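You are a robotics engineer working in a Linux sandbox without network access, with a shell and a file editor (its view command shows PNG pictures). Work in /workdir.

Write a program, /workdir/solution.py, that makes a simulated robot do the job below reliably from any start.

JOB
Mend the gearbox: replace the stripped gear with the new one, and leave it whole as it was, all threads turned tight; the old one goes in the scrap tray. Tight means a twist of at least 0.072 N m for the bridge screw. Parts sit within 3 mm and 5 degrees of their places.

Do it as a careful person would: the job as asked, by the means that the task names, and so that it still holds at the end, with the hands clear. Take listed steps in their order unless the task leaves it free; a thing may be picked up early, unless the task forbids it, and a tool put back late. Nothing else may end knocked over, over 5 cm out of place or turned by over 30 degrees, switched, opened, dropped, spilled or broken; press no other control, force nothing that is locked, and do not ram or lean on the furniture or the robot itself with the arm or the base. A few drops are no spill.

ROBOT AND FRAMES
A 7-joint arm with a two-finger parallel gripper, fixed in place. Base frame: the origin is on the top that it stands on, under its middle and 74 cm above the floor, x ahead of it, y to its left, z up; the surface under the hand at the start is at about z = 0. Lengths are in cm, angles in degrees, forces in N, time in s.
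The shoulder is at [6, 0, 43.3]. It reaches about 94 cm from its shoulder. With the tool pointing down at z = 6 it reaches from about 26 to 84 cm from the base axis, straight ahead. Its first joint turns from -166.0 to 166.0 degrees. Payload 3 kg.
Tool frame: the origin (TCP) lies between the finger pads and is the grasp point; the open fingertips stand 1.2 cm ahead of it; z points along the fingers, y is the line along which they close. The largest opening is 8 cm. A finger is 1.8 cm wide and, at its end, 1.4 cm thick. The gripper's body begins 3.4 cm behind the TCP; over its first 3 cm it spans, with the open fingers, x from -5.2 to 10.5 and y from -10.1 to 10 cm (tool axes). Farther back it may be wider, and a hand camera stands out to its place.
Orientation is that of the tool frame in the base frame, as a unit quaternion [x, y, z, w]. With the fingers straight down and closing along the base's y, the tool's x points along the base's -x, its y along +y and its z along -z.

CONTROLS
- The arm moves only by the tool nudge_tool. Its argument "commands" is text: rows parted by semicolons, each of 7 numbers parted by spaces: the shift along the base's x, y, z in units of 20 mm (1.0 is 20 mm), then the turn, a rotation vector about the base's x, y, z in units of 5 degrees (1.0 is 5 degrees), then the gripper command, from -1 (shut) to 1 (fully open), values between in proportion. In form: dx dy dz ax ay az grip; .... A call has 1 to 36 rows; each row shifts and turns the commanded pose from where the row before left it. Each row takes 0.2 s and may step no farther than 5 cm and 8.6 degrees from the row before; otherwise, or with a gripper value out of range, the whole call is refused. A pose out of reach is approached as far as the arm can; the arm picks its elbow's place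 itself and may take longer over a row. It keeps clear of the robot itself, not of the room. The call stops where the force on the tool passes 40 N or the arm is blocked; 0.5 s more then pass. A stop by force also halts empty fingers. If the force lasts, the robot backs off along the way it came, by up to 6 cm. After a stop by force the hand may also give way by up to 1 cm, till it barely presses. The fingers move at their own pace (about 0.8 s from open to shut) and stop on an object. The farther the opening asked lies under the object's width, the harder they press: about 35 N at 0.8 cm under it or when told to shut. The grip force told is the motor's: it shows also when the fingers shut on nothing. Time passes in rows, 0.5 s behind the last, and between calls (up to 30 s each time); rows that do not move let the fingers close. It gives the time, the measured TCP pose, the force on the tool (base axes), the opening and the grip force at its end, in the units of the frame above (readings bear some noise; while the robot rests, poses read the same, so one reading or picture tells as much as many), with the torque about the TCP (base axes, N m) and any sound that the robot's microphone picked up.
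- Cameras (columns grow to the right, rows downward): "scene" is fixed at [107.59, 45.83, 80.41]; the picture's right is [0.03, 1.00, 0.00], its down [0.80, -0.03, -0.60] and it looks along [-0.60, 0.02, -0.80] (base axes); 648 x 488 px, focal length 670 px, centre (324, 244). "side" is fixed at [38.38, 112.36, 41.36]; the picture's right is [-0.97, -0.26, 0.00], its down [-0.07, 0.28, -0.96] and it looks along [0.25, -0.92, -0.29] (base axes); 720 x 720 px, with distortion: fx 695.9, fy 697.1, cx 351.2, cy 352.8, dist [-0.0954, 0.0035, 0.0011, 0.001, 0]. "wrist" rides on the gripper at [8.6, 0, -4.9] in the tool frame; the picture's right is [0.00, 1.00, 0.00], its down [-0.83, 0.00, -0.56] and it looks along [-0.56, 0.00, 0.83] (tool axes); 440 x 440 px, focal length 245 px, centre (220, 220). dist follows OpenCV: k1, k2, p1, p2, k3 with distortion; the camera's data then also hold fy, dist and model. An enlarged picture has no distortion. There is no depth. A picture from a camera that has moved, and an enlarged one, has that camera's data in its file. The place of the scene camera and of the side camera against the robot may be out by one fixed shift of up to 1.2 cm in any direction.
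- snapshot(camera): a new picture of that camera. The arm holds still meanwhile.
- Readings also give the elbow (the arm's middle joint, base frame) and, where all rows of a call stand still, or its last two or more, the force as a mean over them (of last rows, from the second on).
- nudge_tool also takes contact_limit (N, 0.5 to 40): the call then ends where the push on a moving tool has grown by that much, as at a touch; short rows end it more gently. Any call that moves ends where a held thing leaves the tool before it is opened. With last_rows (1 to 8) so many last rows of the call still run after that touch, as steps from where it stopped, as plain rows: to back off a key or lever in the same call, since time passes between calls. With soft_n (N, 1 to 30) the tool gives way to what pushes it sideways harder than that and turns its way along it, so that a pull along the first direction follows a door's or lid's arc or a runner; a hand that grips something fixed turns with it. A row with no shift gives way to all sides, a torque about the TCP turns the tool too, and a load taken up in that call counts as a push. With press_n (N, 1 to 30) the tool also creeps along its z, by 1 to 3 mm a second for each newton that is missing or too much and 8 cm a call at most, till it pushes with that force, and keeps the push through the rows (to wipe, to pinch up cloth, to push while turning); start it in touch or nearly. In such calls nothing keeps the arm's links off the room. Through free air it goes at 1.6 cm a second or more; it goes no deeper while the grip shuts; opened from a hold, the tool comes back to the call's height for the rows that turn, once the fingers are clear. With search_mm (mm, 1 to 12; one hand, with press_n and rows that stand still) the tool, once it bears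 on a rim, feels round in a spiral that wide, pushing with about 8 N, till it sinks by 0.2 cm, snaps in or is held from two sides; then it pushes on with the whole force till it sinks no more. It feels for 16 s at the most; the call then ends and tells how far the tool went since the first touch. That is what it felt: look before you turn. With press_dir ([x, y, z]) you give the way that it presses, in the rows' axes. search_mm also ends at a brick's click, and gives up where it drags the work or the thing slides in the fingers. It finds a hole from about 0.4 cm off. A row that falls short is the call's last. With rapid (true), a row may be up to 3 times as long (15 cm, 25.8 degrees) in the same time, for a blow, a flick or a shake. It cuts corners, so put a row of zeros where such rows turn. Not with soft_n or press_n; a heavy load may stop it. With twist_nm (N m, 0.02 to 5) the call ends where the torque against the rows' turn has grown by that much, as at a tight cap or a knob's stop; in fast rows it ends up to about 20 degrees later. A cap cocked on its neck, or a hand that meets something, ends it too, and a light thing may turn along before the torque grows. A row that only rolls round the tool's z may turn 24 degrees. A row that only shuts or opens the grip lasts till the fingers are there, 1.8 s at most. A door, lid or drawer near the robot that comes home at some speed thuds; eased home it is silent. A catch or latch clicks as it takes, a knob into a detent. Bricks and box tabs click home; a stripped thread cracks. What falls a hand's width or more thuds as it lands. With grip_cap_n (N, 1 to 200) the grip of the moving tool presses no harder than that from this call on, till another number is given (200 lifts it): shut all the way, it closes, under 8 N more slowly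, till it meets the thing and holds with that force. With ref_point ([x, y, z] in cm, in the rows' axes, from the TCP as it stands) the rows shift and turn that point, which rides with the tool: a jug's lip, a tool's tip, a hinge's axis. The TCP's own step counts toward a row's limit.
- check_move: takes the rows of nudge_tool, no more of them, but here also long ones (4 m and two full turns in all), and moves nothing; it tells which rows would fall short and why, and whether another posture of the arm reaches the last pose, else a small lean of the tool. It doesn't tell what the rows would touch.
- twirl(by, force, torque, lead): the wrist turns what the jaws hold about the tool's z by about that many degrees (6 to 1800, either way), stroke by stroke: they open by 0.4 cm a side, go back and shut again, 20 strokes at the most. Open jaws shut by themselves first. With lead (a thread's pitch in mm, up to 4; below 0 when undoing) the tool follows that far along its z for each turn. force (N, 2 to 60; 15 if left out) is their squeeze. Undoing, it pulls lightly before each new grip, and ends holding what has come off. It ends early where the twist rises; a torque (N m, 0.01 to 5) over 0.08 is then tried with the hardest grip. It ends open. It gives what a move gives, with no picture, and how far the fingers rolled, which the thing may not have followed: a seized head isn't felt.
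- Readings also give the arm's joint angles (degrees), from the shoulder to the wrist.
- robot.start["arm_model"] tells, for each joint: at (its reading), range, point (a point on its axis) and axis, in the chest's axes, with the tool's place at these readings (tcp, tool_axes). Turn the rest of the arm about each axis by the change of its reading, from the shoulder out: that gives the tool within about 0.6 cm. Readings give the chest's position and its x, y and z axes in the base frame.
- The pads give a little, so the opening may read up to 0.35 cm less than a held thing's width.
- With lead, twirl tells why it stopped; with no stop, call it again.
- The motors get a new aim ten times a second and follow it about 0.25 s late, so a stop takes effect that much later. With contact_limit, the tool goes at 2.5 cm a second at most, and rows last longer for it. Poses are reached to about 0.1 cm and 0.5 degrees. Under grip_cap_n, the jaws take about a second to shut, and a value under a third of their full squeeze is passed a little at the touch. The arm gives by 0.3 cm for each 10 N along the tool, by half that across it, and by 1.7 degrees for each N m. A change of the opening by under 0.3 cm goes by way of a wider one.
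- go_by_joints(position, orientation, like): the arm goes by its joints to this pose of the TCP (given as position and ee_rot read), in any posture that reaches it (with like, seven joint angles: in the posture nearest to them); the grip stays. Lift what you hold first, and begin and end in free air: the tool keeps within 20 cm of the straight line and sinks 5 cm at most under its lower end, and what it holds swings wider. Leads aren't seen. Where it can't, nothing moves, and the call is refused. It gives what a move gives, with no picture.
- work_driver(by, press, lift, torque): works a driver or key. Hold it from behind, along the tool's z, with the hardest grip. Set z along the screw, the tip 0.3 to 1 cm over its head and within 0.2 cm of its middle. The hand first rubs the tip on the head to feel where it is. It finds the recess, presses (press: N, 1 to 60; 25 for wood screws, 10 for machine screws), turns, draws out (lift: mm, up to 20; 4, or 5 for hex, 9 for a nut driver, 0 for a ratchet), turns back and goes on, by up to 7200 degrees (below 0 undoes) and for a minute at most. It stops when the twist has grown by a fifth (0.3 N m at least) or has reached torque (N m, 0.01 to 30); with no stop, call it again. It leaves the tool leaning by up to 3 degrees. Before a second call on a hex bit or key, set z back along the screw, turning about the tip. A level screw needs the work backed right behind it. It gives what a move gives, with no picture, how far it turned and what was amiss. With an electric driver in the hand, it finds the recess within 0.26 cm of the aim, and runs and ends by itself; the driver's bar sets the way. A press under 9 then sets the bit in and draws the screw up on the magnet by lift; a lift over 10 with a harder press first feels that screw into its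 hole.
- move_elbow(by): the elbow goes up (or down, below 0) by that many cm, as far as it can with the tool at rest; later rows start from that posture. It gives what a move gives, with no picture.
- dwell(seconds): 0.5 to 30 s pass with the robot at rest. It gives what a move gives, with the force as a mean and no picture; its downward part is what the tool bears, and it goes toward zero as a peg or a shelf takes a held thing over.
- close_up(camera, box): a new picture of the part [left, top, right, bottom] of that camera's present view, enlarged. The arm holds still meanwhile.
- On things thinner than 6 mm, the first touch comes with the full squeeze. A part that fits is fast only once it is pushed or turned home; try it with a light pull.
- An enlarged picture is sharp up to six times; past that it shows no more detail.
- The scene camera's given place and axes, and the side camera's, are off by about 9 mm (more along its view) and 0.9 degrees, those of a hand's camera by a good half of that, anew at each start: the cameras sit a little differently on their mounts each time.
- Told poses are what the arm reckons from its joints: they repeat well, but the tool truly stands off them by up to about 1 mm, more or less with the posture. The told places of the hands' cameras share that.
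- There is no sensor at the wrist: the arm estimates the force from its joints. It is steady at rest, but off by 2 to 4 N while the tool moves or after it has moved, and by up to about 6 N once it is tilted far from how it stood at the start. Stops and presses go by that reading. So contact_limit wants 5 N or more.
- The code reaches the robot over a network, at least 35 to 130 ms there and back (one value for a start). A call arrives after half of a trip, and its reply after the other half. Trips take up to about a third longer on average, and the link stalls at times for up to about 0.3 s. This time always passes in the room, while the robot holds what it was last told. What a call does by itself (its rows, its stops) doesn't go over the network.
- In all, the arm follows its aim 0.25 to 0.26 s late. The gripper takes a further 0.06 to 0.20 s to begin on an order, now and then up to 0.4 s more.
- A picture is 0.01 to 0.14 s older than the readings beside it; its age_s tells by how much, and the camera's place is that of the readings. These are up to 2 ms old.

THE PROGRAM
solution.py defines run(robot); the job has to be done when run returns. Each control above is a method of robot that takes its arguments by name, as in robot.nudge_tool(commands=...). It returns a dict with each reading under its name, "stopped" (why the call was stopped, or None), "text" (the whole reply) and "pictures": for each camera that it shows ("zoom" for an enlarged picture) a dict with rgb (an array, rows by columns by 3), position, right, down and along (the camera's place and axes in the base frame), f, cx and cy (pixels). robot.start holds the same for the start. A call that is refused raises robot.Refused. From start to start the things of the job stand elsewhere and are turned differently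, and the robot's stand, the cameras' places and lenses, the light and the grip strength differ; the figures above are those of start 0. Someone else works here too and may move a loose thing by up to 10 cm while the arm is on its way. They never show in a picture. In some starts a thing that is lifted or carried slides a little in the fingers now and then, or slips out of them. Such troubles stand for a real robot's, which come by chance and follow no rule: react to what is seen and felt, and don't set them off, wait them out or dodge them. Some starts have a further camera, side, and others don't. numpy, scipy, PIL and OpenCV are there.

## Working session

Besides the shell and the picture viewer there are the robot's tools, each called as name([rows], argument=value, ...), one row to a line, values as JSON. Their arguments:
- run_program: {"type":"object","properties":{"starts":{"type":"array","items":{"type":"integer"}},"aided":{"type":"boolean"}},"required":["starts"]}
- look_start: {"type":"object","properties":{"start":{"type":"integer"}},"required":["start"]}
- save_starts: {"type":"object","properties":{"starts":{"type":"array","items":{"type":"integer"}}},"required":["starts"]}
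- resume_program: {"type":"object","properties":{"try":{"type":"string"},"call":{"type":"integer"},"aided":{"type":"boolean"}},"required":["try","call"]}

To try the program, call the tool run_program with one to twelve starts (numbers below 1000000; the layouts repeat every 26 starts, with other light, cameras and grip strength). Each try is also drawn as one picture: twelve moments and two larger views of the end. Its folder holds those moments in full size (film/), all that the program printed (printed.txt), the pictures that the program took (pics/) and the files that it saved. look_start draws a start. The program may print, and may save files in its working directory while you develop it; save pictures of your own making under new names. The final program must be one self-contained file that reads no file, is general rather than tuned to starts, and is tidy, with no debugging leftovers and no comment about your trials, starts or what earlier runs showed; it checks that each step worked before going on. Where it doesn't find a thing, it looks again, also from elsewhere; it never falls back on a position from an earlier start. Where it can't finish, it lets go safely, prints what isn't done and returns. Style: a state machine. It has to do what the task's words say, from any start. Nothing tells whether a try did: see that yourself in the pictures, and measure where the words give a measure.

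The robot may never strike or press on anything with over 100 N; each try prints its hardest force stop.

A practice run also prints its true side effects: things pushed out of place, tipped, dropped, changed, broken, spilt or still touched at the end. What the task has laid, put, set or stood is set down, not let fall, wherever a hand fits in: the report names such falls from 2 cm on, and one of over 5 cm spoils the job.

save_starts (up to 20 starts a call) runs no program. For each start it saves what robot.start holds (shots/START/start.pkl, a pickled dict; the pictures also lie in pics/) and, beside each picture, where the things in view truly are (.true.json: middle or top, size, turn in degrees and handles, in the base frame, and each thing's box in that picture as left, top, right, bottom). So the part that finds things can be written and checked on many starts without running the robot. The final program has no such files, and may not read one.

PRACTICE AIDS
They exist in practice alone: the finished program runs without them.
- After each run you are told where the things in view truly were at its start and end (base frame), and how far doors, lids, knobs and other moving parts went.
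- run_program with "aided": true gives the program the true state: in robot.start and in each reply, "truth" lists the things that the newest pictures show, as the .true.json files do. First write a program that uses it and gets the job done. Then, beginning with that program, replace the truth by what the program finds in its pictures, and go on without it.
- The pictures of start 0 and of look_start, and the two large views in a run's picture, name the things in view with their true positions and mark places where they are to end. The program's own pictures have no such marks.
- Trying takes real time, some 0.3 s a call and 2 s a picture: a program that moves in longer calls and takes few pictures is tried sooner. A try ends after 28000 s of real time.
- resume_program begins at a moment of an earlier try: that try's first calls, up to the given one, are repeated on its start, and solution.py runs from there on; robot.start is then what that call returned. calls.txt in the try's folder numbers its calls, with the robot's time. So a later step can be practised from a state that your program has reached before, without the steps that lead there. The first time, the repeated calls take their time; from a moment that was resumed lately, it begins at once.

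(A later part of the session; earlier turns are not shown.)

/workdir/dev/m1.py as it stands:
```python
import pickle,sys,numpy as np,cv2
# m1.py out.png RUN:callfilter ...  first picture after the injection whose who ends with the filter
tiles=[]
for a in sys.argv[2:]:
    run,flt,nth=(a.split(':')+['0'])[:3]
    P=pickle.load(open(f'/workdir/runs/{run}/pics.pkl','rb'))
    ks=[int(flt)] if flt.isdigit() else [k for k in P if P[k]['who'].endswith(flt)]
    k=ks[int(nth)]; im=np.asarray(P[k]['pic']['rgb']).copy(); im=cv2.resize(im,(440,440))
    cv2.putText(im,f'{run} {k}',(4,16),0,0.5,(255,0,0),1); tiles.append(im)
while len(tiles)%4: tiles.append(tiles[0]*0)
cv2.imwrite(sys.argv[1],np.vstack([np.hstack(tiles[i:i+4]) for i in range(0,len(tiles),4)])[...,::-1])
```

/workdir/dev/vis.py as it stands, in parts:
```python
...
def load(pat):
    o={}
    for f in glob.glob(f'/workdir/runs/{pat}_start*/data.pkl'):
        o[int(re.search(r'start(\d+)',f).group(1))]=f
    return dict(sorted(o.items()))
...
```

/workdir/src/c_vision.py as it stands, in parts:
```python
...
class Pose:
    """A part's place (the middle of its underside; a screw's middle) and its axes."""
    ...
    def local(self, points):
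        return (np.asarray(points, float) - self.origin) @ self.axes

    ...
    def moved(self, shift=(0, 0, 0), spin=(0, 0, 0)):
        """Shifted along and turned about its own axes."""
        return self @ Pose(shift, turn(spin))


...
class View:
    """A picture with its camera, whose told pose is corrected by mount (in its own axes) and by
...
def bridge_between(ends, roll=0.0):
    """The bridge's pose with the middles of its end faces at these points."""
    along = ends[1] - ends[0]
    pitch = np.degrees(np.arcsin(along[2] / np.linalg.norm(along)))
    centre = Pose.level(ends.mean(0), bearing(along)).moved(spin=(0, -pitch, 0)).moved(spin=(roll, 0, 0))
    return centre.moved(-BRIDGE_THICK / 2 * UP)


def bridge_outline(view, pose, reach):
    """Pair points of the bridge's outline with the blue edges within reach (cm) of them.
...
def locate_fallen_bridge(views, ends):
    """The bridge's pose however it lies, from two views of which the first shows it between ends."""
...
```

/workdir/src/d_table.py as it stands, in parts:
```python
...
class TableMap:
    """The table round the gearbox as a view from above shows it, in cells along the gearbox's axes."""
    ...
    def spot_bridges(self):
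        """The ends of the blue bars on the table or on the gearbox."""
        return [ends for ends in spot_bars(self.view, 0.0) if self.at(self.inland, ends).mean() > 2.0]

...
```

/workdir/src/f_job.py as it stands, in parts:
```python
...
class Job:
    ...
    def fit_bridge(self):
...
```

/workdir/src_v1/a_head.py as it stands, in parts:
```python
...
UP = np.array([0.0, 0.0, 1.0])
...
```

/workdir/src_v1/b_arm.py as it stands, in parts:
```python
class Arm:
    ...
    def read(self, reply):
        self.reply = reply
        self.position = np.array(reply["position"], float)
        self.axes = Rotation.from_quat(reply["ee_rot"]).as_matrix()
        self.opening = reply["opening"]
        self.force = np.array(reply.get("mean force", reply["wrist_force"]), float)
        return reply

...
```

View /tmp/a.png

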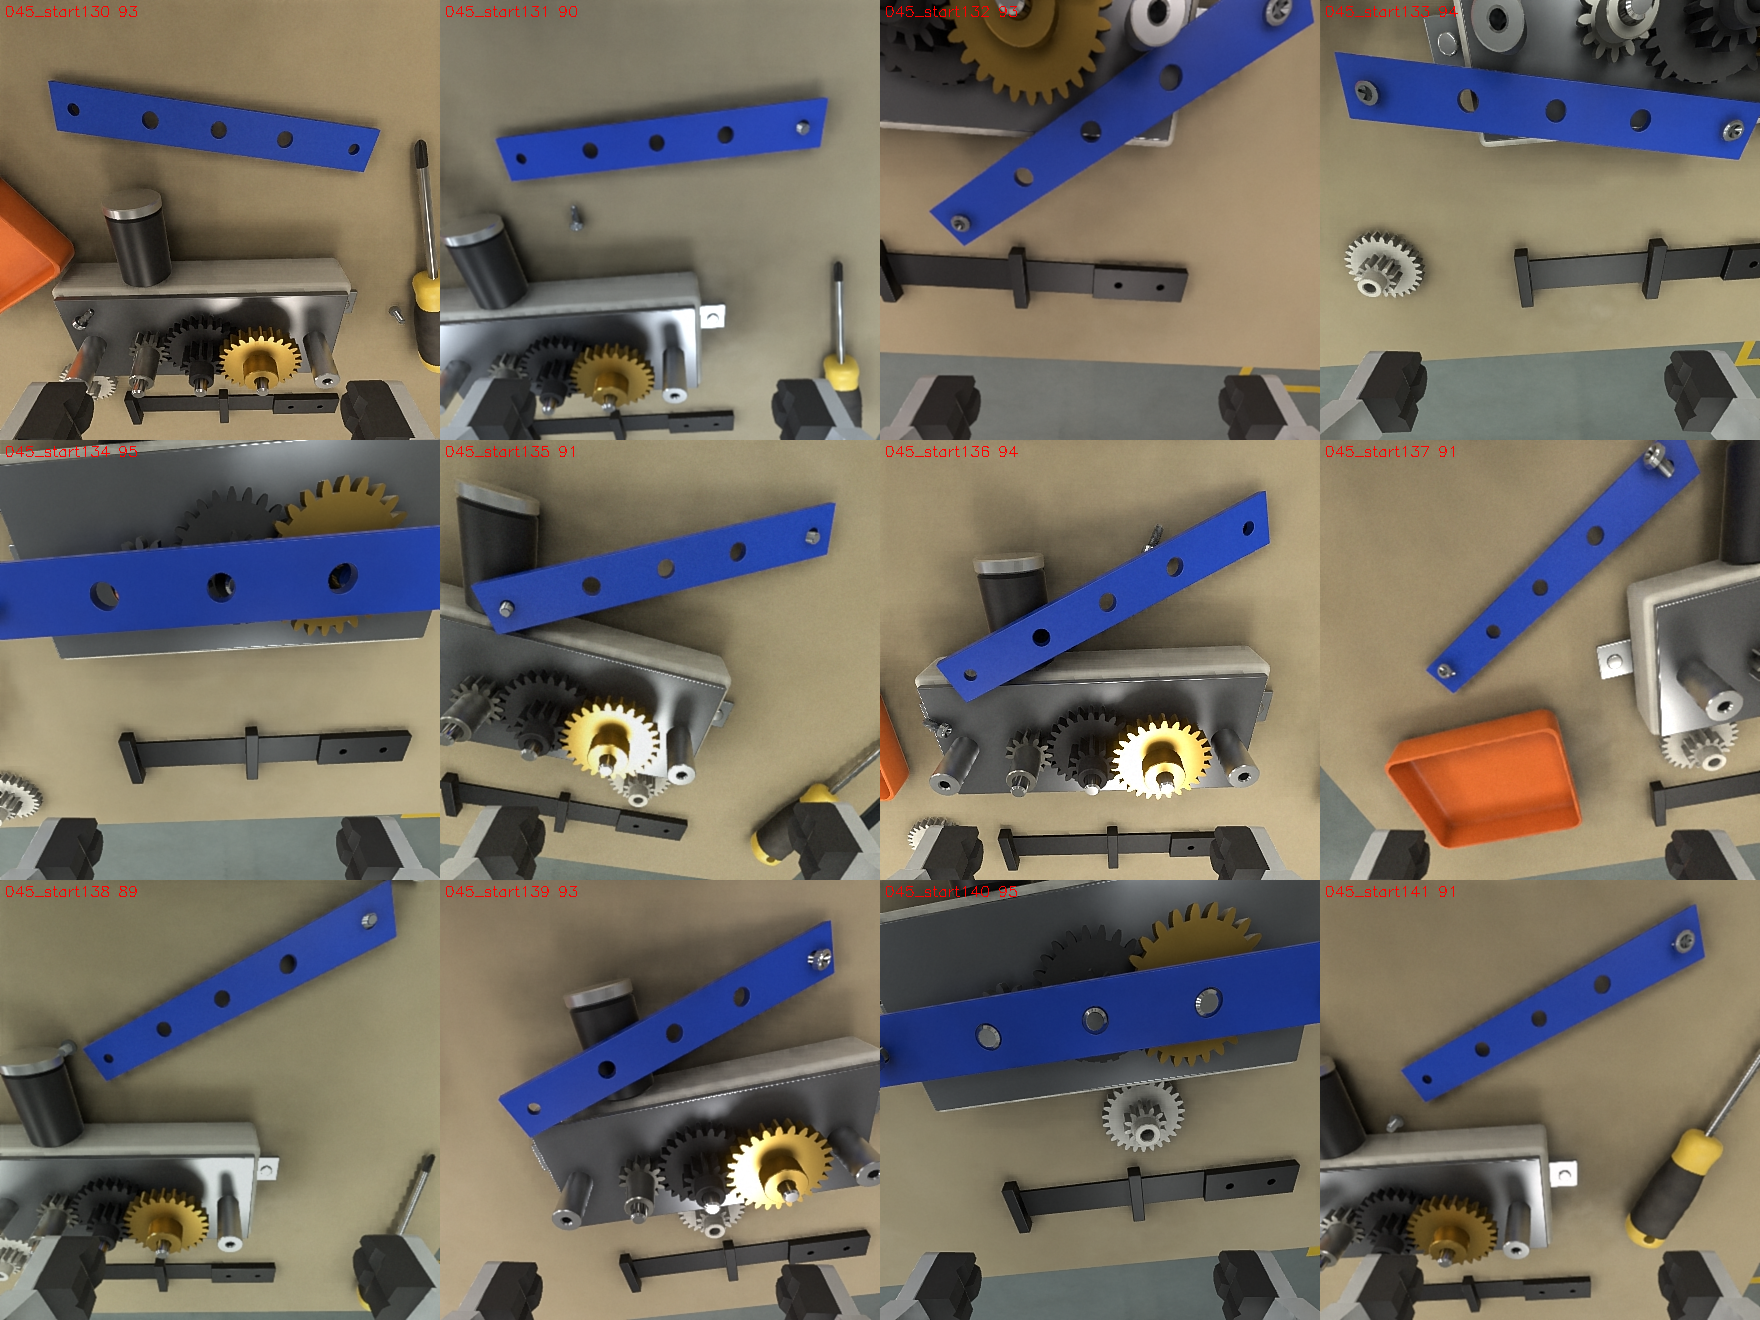

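```bash
cd /workdir && for s in 135 136 139 140; do echo "=== $s"; cat runs/045_start$s/printed.txt | cut -c1-160 | head -12; n=$(grep -n "injected" runs/045_start$s/log.txt | head -1 | cut -d: -f1); sed -n "$n,+42p" runs/045_start$s/log.txt | grep -v "overlook\|^==" | sed -E 's#^([0-9]+) [a-z_/]*/([a-z_]+/[a-z_]+) #\1 \2 #; s/STOP stopped in row[^|]*/STOP /; s/, /,/g' | cut -c1-200 | head -24; done
```

```text
=== 135
in hand [ 0.25 -0.01  0.03] 0.0 0.1
INJECT bridge 2 of 11 call 83
remove_bridge: the bridge has slipped out
in hand [ 0.19 -0.07 -0.6 ] 12.1 -1.5
remove_bridge: the bridge has slipped out
cands [[11.3, 12.3], [24.8, -4.0], [-31.5, -18.3], [26.2, 3.0]] true [([1.2, 5.6, 0.4], 77), ([11.3, 12.2, 0.8], 180)]
cands [[-28.0, -19.5], [-24.0, -21.0], [-25.8, -20.2], [11.5, 12.3]] true [([1.2, 5.6, 0.4], 77), ([11.3, 12.2, 0.8], 180)]
cands [[11.3, 12.3], [-12.3, 5.0], [24.8, -3.7], [26.2, 3.0]] true [([1.2, 5.6, 0.4], 77), ([11.3, 12.2, 0.8], 180)]
screw -158.0 77 ([0.04, 0.16, -0.1], 128, 77)
screw 147.0 180 ([0.04, 0.08, 0.0], 0, 180)
t 345.4 calls 131
83 bring/travel t259 p[6.12,6.9,10.58] h-30 e62 j-5,41 o0.0 F[1,2,0] STOP injected: left the tool |brass [3.7,0.0,6.3] y135 t0 |bridge [4.5,9.1,2.4] y161 t168 in[1.02,2.56,8.18] |screw0 [-2.6,5.7,4.0]
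84 free_hand/release t261 p[6.12,6.9,10.57] h-30 e62 j-5,41 o3.58 F[0,2,0]
85 free_hand t263 p[6.12,7.0,13.03] h-30 e63 j-5,38 o4.42 F[0,4,-2]
89 travel/swing t273 p[5.85,3.64,25.95] h-118 e68 j-0,27 o8.0 F[0,2,0]
90 inspect/travel t274 p[5.84,3.62,14.07] h-119 e62 j-1,40 o8.0 F[0,3,0]
91 inspect/look close_up
92 find/look close_up
97 travel/swing t287 p[5.83,3.6,25.97] h-119 e68 j-1,27 o8.0 F[0,3,-2]
98 inspect/travel t288 p[5.85,3.58,13.98] h-119 e62 j-1,40 o8.0 F[0,2,0]
99 inspect/look close_up
100 find/look close_up
101 pick/travel t292 p[4.39,8.95,5.38] h161 e59 j11,47 o4.0 F[-1,2,1]
102 pick/lower t295 p[4.42,8.77,3.86] h161 e58 j10,49 o4.0 F[-1,4,9]
103 pick/grasp t297 p[4.34,8.95,4.05] h161 e58 j11,49 o2.3 F[-2,3,1] |bridge [4.5,9.1,2.4] y159 t168 |screw0 [-2.6,5.8,4.0] y173 t160 |screw1 [11.4,12.3,0.8] y147 t171
104 fetch/pick t302 p[4.41,8.9,10.79] h161 e63 j13,39 o2.3 F[-1,3,0] |bridge [4.5,9.0,9.1] y159 t168 in[0.17,-0.04,1.69] |screw1 [1.2,5.6,0.4] y-158 t77 |screw1b [11.3,12.2,0.8] y147 t180
105 see_bridge_in_hand/look close_up
106 bring/travel t305 p[-10.91,13.1,12.21] h-169 e66 j5,32 o0.0 F[0,1,0] STOP |bridge [-12.0,6.6,0.3] y-179 t180 in[-8.26,2.88,10.42]
107 free_hand/release t307 p[-10.89,13.07,12.26] h-169 e66 j5,32 o3.58 F[-1,1,0]
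108 free_hand t308 p[-10.89,13.12,13.04] h-169 e66 j5,31 o4.42 F[0,1,0]
112 travel/swing t321 p[-12.08,0.98,25.99] h-135 e68 j3,27 o8.0 F[1,2,0]
113 inspect/travel t323 p[-12.1,0.96,14.01] h-135 e62 j2,41 o8.0 F[-1,4,-1]
114 inspect/look close_up
115 find/look close_up
=== 136
in hand [-0.03 -0.01 -0.03] 0.3 0.0
INJECT bridge 1 of 13 call 86
remove_bridge: the bridge has slipped out
remove_bridge: the fingers have missed the bridge
remove_bridge: the fingers have missed the bridge
remove_bridge: the fingers have missed the bridge
remove_bridge: the fingers have missed the bridge
remove_bridge: the fingers have missed the bridge
Not done: scrapping the stripped gear, fitting the new gear, fitting the bridge, tightening the screws
t 476.0 calls 191
86 bring/travel t266 p[-4.54,3.27,10.58] h-42 e64 j-2,37 o0.0 F[0,-1,2] STOP injected: left the tool |bridge [1.0,8.0,2.6] y157 t165 in[-5.83,4.39,7.97] |screw0 [-9.1,1.8,4.3] y-161 t77 |screw1 [3.7,1
87 free_hand/release t269 p[-4.54,3.27,10.57] h-42 e64 j-2,37 o3.6 F[0,0,2]
88 free_hand t270 p[-4.58,3.32,12.97] h-42 e65 j-2,34 o4.41 F[0,-1,1]
92 travel/swing t280 p[0.34,2.45,25.97] h-137 e71 j-1,18 o8.01 F[0,-1,1]
93 inspect/travel t281 p[0.41,2.45,14.03] h-137 e65 j-1,33 o8.01 F[-2,0,2]
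94 inspect/look close_up
95 find/look close_up
100 travel/swing t294 p[0.42,2.47,26.03] h-137 e71 j1,18 o8.01 F[-1,-1,1]
101 inspect/travel t295 p[0.48,2.41,13.95] h-137 e65 j0,33 o8.01 F[0,0,2]
102 inspect/look close_up
103 find/look close_up
104 pick/travel t299 p[0.97,7.88,5.6] h157 e62 j10,41 o3.99 F[-1,1,2]
105 pick/lower t301 p[0.99,7.79,4.71] h157 e61 j10,42 o4.02 F[-1,0,4] STOP 
106 pick/grasp t304 p[0.98,8.02,4.83] h157 e61 j10,42 o0.0 F[-1,-1,1]
107 pick/grasp t305 p[0.98,8.02,4.83] h157 e61 j10,42 o3.99 F[-1,-1,1]
108 free_hand t308 p[0.95,8.09,12.99] h157 e67 j14,29 o4.8 F[-1,0,1]
112 travel/swing t321 p[0.44,2.44,26.01] h-137 e71 j-0,18 o8.01 F[-1,0,0]
113 inspect/travel t323 p[0.42,2.31,13.97] h-137 e65 j-0,33 o8.01 F[-1,0,2]
114 inspect/look close_up
115 find/look close_up
120 travel/swing t335 p[0.48,2.49,25.97] h-137 e71 j0,18 o8.01 F[-1,0,1]
121 inspect/travel t337 p[0.39,2.51,14.0] h-137 e65 j-0,33 o8.01 F[-1,-1,1]
122 inspect/look close_up
123 find/look close_up
=== 139
in hand [ 0.03  0.02 -0.06] 0.0 0.1
INJECT bridge 1 of 15 call 85
remove_bridge: the bridge has slipped out
remove_bridge: the fingers have missed the bridge
remove_bridge: the fingers have missed the bridge
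remove_bridge: the fingers have missed the bridge
remove_bridge: the fingers have missed the bridge
remove_bridge: the fingers have missed the bridge
Not done: scrapping the stripped gear, fitting the new gear, fitting the bridge, tightening the screws
t 474.7 calls 188
85 bring/travel t268 p[-2.56,2.6,10.56] h-31 e56 j-3,52 o0.0 F[0,0,0] STOP injected: left the tool |bridge [-0.5,7.5,2.9] y147 t17 in[-3.26,4.19,7.66] |screw0 [-7.3,21.0,0.8] y69 t180 |screw1 [7.1,9.0
86 free_hand/release t270 p[-2.56,2.6,10.57] h-31 e56 j-3,52 o3.6 F[0,0,0]
87 free_hand t272 p[-2.56,2.67,12.94] h-31 e58 j-3,49 o4.4 F[1,1,0]
91 travel/swing t282 p[-2.16,2.1,25.95] h-148 e64 j0,36 o8.0 F[0,0,1]
92 inspect/travel t283 p[-2.2,2.19,14.07] h-147 e58 j-0,48 o8.0 F[-1,0,2]
93 inspect/look close_up
94 find/look close_up
99 travel/swing t296 p[-2.26,2.1,26.0] h-147 e64 j1,36 o8.0 F[-1,1,2]
100 inspect/travel t298 p[-2.2,2.13,13.98] h-147 e58 j0,48 o8.0 F[1,0,1]
101 inspect/look close_up
102 find/look close_up
103 pick/travel t302 p[-0.49,7.42,5.85] h147 e56 j10,52 o4.0 F[0,0,2]
104 pick/lower t304 p[-0.47,7.36,5.24] h147 e56 j10,53 o4.0 F[0,0,2] STOP 
105 pick/grasp t306 p[-0.58,7.44,5.28] h147 e56 j10,53 o0.0 F[0,0,2]
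106 pick/grasp t308 p[-0.55,7.38,5.33] h147 e56 j10,53 o4.0 F[0,0,1]
107 free_hand t310 p[-0.58,7.48,12.93] h147 e61 j11,43 o4.8 F[0,0,1]
111 travel/swing t323 p[-2.26,2.03,26.0] h-147 e64 j0,36 o8.0 F[-1,0,0]
112 inspect/travel t325 p[-2.27,2.17,14.0] h-147 e58 j-0,48 o8.0 F[-1,1,2]
113 inspect/look close_up
114 find/look close_up
119 travel/swing t338 p[-2.21,2.11,25.99] h-148 e64 j0,36 o8.0 F[-1,0,1]
120 inspect/travel t339 p[-2.27,2.19,14.0] h-147 e58 j0,48 o8.0 F[-1,1,-1]
121 inspect/look close_up
122 find/look close_up
=== 140
in hand [-0.02 -0.04 -0.01] 0.2 -0.0
INJECT bridge 0 of 12 call 87
remove_bridge: the bridge has slipped out
remove_bridge: a screw still holds the bridge
in hand [ 0.06  0.   -0.03] 0.4 -0.1
remove_bridge: the bridge does not lie on the table
in hand [ 0.09 -0.04 -0.53] 0.3 0.0
remove_bridge: the bridge does not lie on the table
in hand [ 0.   -0.03  0.07] 0.2 0.1
remove_bridge: the bridge does not lie on the table
cands [[-30.5, 18.2], [-30.2, 14.5], [22.5, -7.5], [-30.5, 16.7]] true [([-25.6, -1.5, 0.8], 0), ([-12.8, 8.0, 0.8], 26)]
cands [[-30.5, 18.5], [22.7, -7.3], [24.0, -0.2], [-12.0, 7.5]] true [([-25.6, -1.5, 0.8], 0), ([-12.8, 8.0, 0.8], 26)]
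87 bring/travel t262 p[-3.01,-0.92,10.59] h-48 e64 j-2,37 o0.0 F[0,0,-1] STOP injected: left the tool |bridge [-0.0,0.1,7.7] y135 t0 in[-2.9,1.18,2.9] |screw0 [-8.0,0.1,8.1] y-152 t0 |screw1 [7.9,0.0,
88 free_hand/release t265 p[-3.0,-0.93,10.58] h-48 e64 j-2,37 o3.6 F[0,0,-2]
89 free_hand t267 p[-3.0,-0.9,12.99] h-48 e65 j-0,34 o4.4 F[1,-1,-1]
93 travel/swing t276 p[-0.99,-6.62,25.96] h-143 e69 j0,25 o8.0 F[0,0,0]
94 inspect/travel t277 p[-0.98,-6.61,13.97] h-143 e63 j-0,38 o8.0 F[0,0,1]
95 inspect/look close_up
96 find/look close_up
101 travel/swing t289 p[-1.01,-6.59,25.96] h-143 e69 j-0,25 o8.0 F[1,-1,0]
102 inspect/travel t290 p[-0.96,-6.67,14.04] h-143 e63 j-1,38 o8.0 F[0,1,1]
103 inspect/look close_up
104 find/look close_up
105 pick/travel t294 p[-0.05,-0.07,10.72] h135 e64 j15,37 o4.0 F[0,-1,-1]
106 pick/lower t296 p[0.04,-0.13,8.69] h135 e63 j14,40 o4.0 F[-1,0,0]
107 pick/grasp t299 p[0.01,-0.03,8.67] h135 e63 j14,40 o2.36 F[-1,-1,0] |bridge [0.0,-0.0,7.7] y135 t0
108 fetch/pick t300 p[-0.02,-0.04,9.16] h135 e63 j14,39 o2.36 F[0,-1,0] STOP |bridge [-0.1,0.0,8.2] y135 t0 in[-0.08,-0.04,0.96]
109 pick/lower t301 p[0.06,-0.04,8.7] h135 e63 j14,40 o2.36 F[1,0,0] |bridge [0.0,-0.0,7.7] y135 t0 in[-0.02,-0.04,1.0]
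110 pick/release t303 p[0.06,-0.04,8.7] h135 e63 j14,40 o3.58 F[0,0,0]
111 touch/travel t310 p[-7.74,-0.03,10.92] h-45 e63 j-21,39 o0.0 F[0,-1,0]
112 travel/settle t310 p[-7.87,0.01,11.05] h-45 e63 j-21,39 o0.0 F[1,1,0]
113 touch/lower t312 p[-7.91,-0.01,10.16] h-45 e62 j-21,40 o0.0 F[-1,-1,1] STOP 
114 feel_head/touch t313 p[-7.88,0.03,10.62] h-45 e63 j-21,40 o0.0 F[-2,0,-1]
115 unscrew/pinch t318 p[-7.93,0.03,9.68] h114 e62 j19,41 o0.81 F[1,-1,0]
116 loosen_screws/unscrew t322 p[-7.97,0.04,9.68] h34 e60 j-35,46 o0.81 F[-1,-4,0] |screw0 [-8.0,0.1,8.1] y-150 t0
117 loosen_screws/unscrew t323 p[-8.0,0.05,9.99] h34 e60 j-35,46 o0.81 F[0,-1,0] |screw0 [-8.0,0.1,8.4] y-151 t0
```

```bash
cd /workdir && grep -h "left the tool\|has left" runs/0{36,39,42}_*/log.txt | cut -c1-60 | head; python3 dev/summ.py 036 039 042 | grep "left" | cut -c1-700
```

```text
101 set_down/bring/travel/settle t298 p[-11.92, 10.47, 14.04
96 take_off/put_aside/set_down/bring/travel t286 p[3.78, -0.
84 take_off/put_aside/set_down/bring/travel t260 p[-7.82, 7.
160 fit_bridge/insert/bring/travel t404 p[-0.09, 4.69, 10.72
101 take_off/put_aside/set_down/bring/travel t310 p[5.19, 3.
036_start2 elbow 44 89:set_down/release bridge slid[0.2,0.0,0.1] t0 z0.3; 100:bring/travel brass slid[0.9,-0.1,11.6] t0 z1.2; 101:settle STOP-left; 114:pick STOP; 178:screw1b t26 z0.8; 197:lower STOP; 224:lower STOP
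039_start16 elbow 45 96:travel STOP-left; 149:new MOVED[-7.0,-8.1,1.6] t0; 170:lower STOP40; 192:lower STOP; 218:lower STOP; 282:press_head STOP40
039_start22 elbow 38 84:travel STOP-left; 84:bring/travel bridge slid[-10.2,-0.6,9.2] t180 z0.3; 84:screw0 t77 z0.4; 157:leaflet MOVED[-1.0,30.5,13.3] t0; 159:fetch/pick bridge slid[10.3,0.5,-9.2] t180 z0.9; 159:leaflet MOVED[-0.9,30.5,13.3] t0; 160:travel STOP-left; 160:bring/travel bridge slid[-1.8,-9.9,8.5] t90 z1.2
042_start116 elbow 51 27:pinch STOP40; 101:travel STOP-left; 101:bring/travel bridge slid[2.9,2.0,3.7] t17 z5.9; 101:screw1 t52 z0.8; 102:screw1 t77 z0.4; 111:lower STOP; 120:lower STOP; 130:lower STOP; 139:lower STOP; 148:lower STOP
```

```bash
cd /workdir && cat > dev/t20.py <<'E'
import pickle,sys,glob,numpy as np,cv2
src=''.join(open(f).read() for f in sorted(glob.glob('/workdir/src/[a-z]_*.py')))
exec(src)
def V(r): return View(r['pic'],r['mount'],r['shift'])
for d in sorted(glob.glob('/workdir/runs/045_*'))+['/workdir/runs/039_start22']:
    P=pickle.load(open(d+'/pics.pkl','rb')); ks=sorted(P); lastt=None
    for i,k in enumerate(ks):
        r=P[k]
        if not r['who'].endswith('find/inspect/look'): continue
        tr=[t for t in r['truth'] if t['name'].startswith('bridge') and 'screw' not in t['name']]
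        if not tr or (tr[0]['centre'],tr[0]['tilt'])==lastt: continue
        t=tr[0]; lastt=(t['centre'],t['tilt']); G=Pose(*r['gearbox'])
        ov=V(P[ks[i-1]]); m=TableMap(ov,G); b=m.spot_bridges()
        if not b: print(d[-12:],k,'no bar'); continue
        v=V(r); ro=bridge_between(b[0]); sp=np.array((2.0, 2.0, 0.001, 0.001, 0.001, 10.0))
        n,a=fit_bridge([v],lambda x: ro.moved(x[:3],x[3:]),sp); p=ro.moved(n[:3],n[3:]); found=bridge_outline(v,p,0.15)[3]
        n2,a2=fit_bridge([ov,v],lambda x: ro.moved(x[:3],x[3:]),sp)
        o=f"{d[-12:]} {k} true {G.local(t['centre']).round(1)} t{t['tilt']} flat agree {a:.2f} found {found:.2f} both {a2:.2f}"
        if P[ks[i+1]]['who'].endswith('find/look'):
            q=locate_fallen_bridge([ov,V(P[ks[i+1]])],b[0])
            o+=f" fallen err {q and (q(0.3*UP)-t['centre']).round(2)} tilt {q and round(q.tilt)}"
        print(o)
E
python3 dev/t20.py; python3 dev/m1.py /tmp/a.png 045_start140:find/inspect/look:2 045_start140:find/look:2 045_start140:find/inspect/look:4 045_start140:spot/survey/overlook/look:4
```

```text
045_start130 93 true [ 1.4 13.5  0.3] t180 flat agree 1.00 found 1.00 both 1.00
045_start131 90 true [ 8.  13.7  0.5] t179 flat agree 0.87 found 1.00 both 0.94
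045_start132 93 true [ 6.1 -3.8  4.3] t0 flat agree 0.18 found 0.42 both 0.35 fallen err [ 0.1  -0.01 -0.07] tilt 2
045_start133 94 true [-6.2 -3.   4.3] t0 flat agree 0.42 found 0.44 both 0.39 fallen err [-0.01 -0.03 -0.02] tilt 2
045_start134 95 true [-0.6  0.1  8.4] t0 flat agree 0.37 found 0.37 both 0.42 fallen err [ 0.01  0.01 -0.06] tilt 4
045_start134 119 true [-17.2   7.1   0.3] t0 flat agree 0.84 found 0.84 both 0.92 fallen err [0.06 0.   0.04] tilt 0
045_start135 91 true [4.5 9.1 2.4] t168 flat agree 0.57 found 0.75 both 0.66 fallen err [ 0.05  0.04 -0.03] tilt 12
045_start135 114 true [-12.    6.6   0.3] t180 flat agree 0.79 found 0.79 both 0.89 fallen err [0.1  0.04 0.14] tilt 2
045_start136 94 true [1.  8.  2.6] t165 flat agree 0.56 found 0.72 both 0.44 fallen err [ 0.04  0.04 -0.05] tilt 14
045_start137 91 true [-14.8   5.6   0.3] t0 flat agree 0.93 found 0.93 both 0.96
045_start138 89 true [ 7.6 12.9  0.5] t179 flat agree 0.87 found 1.00 both 0.90
045_start139 93 true [-0.5  7.5  2.9] t17 flat agree 0.55 found 0.68 both 0.41 fallen err [ 0.01  0.1  -0.01] tilt 19
045_start140 95 true [-0.   0.1  7.7] t0 flat agree 0.37 found 0.37 both 0.23 fallen err [ 0.03  0.07 -0.04] tilt 3
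045_start140 133 true [ 0.  -0.   7.7] t0 flat agree 0.37 found 0.37 both 0.23 fallen err [ 0.04 -0.02 -0.03] tilt 2
045_start140 156 true [-19.3   3.6   0.3] t0 flat agree 0.74 found 0.74 both 0.86 fallen err [ 0.08 -0.09 -0.03] tilt 3
045_start140 187 true [18.2  4.4  0.3] t0 flat agree 0.75 found 0.75 both 0.87 fallen err [-0.01  0.11 -0.09] tilt 12
045_start140 219 true [-19.3   3.3   0.3] t0 flat agree 0.72 found 0.72 both 0.86 fallen err [ 0.11  0.02 -0.23] tilt 4
045_start141 91 true [10.1 11.3  0.3] t0 flat agree 1.00 found 1.00 both 1.00
```

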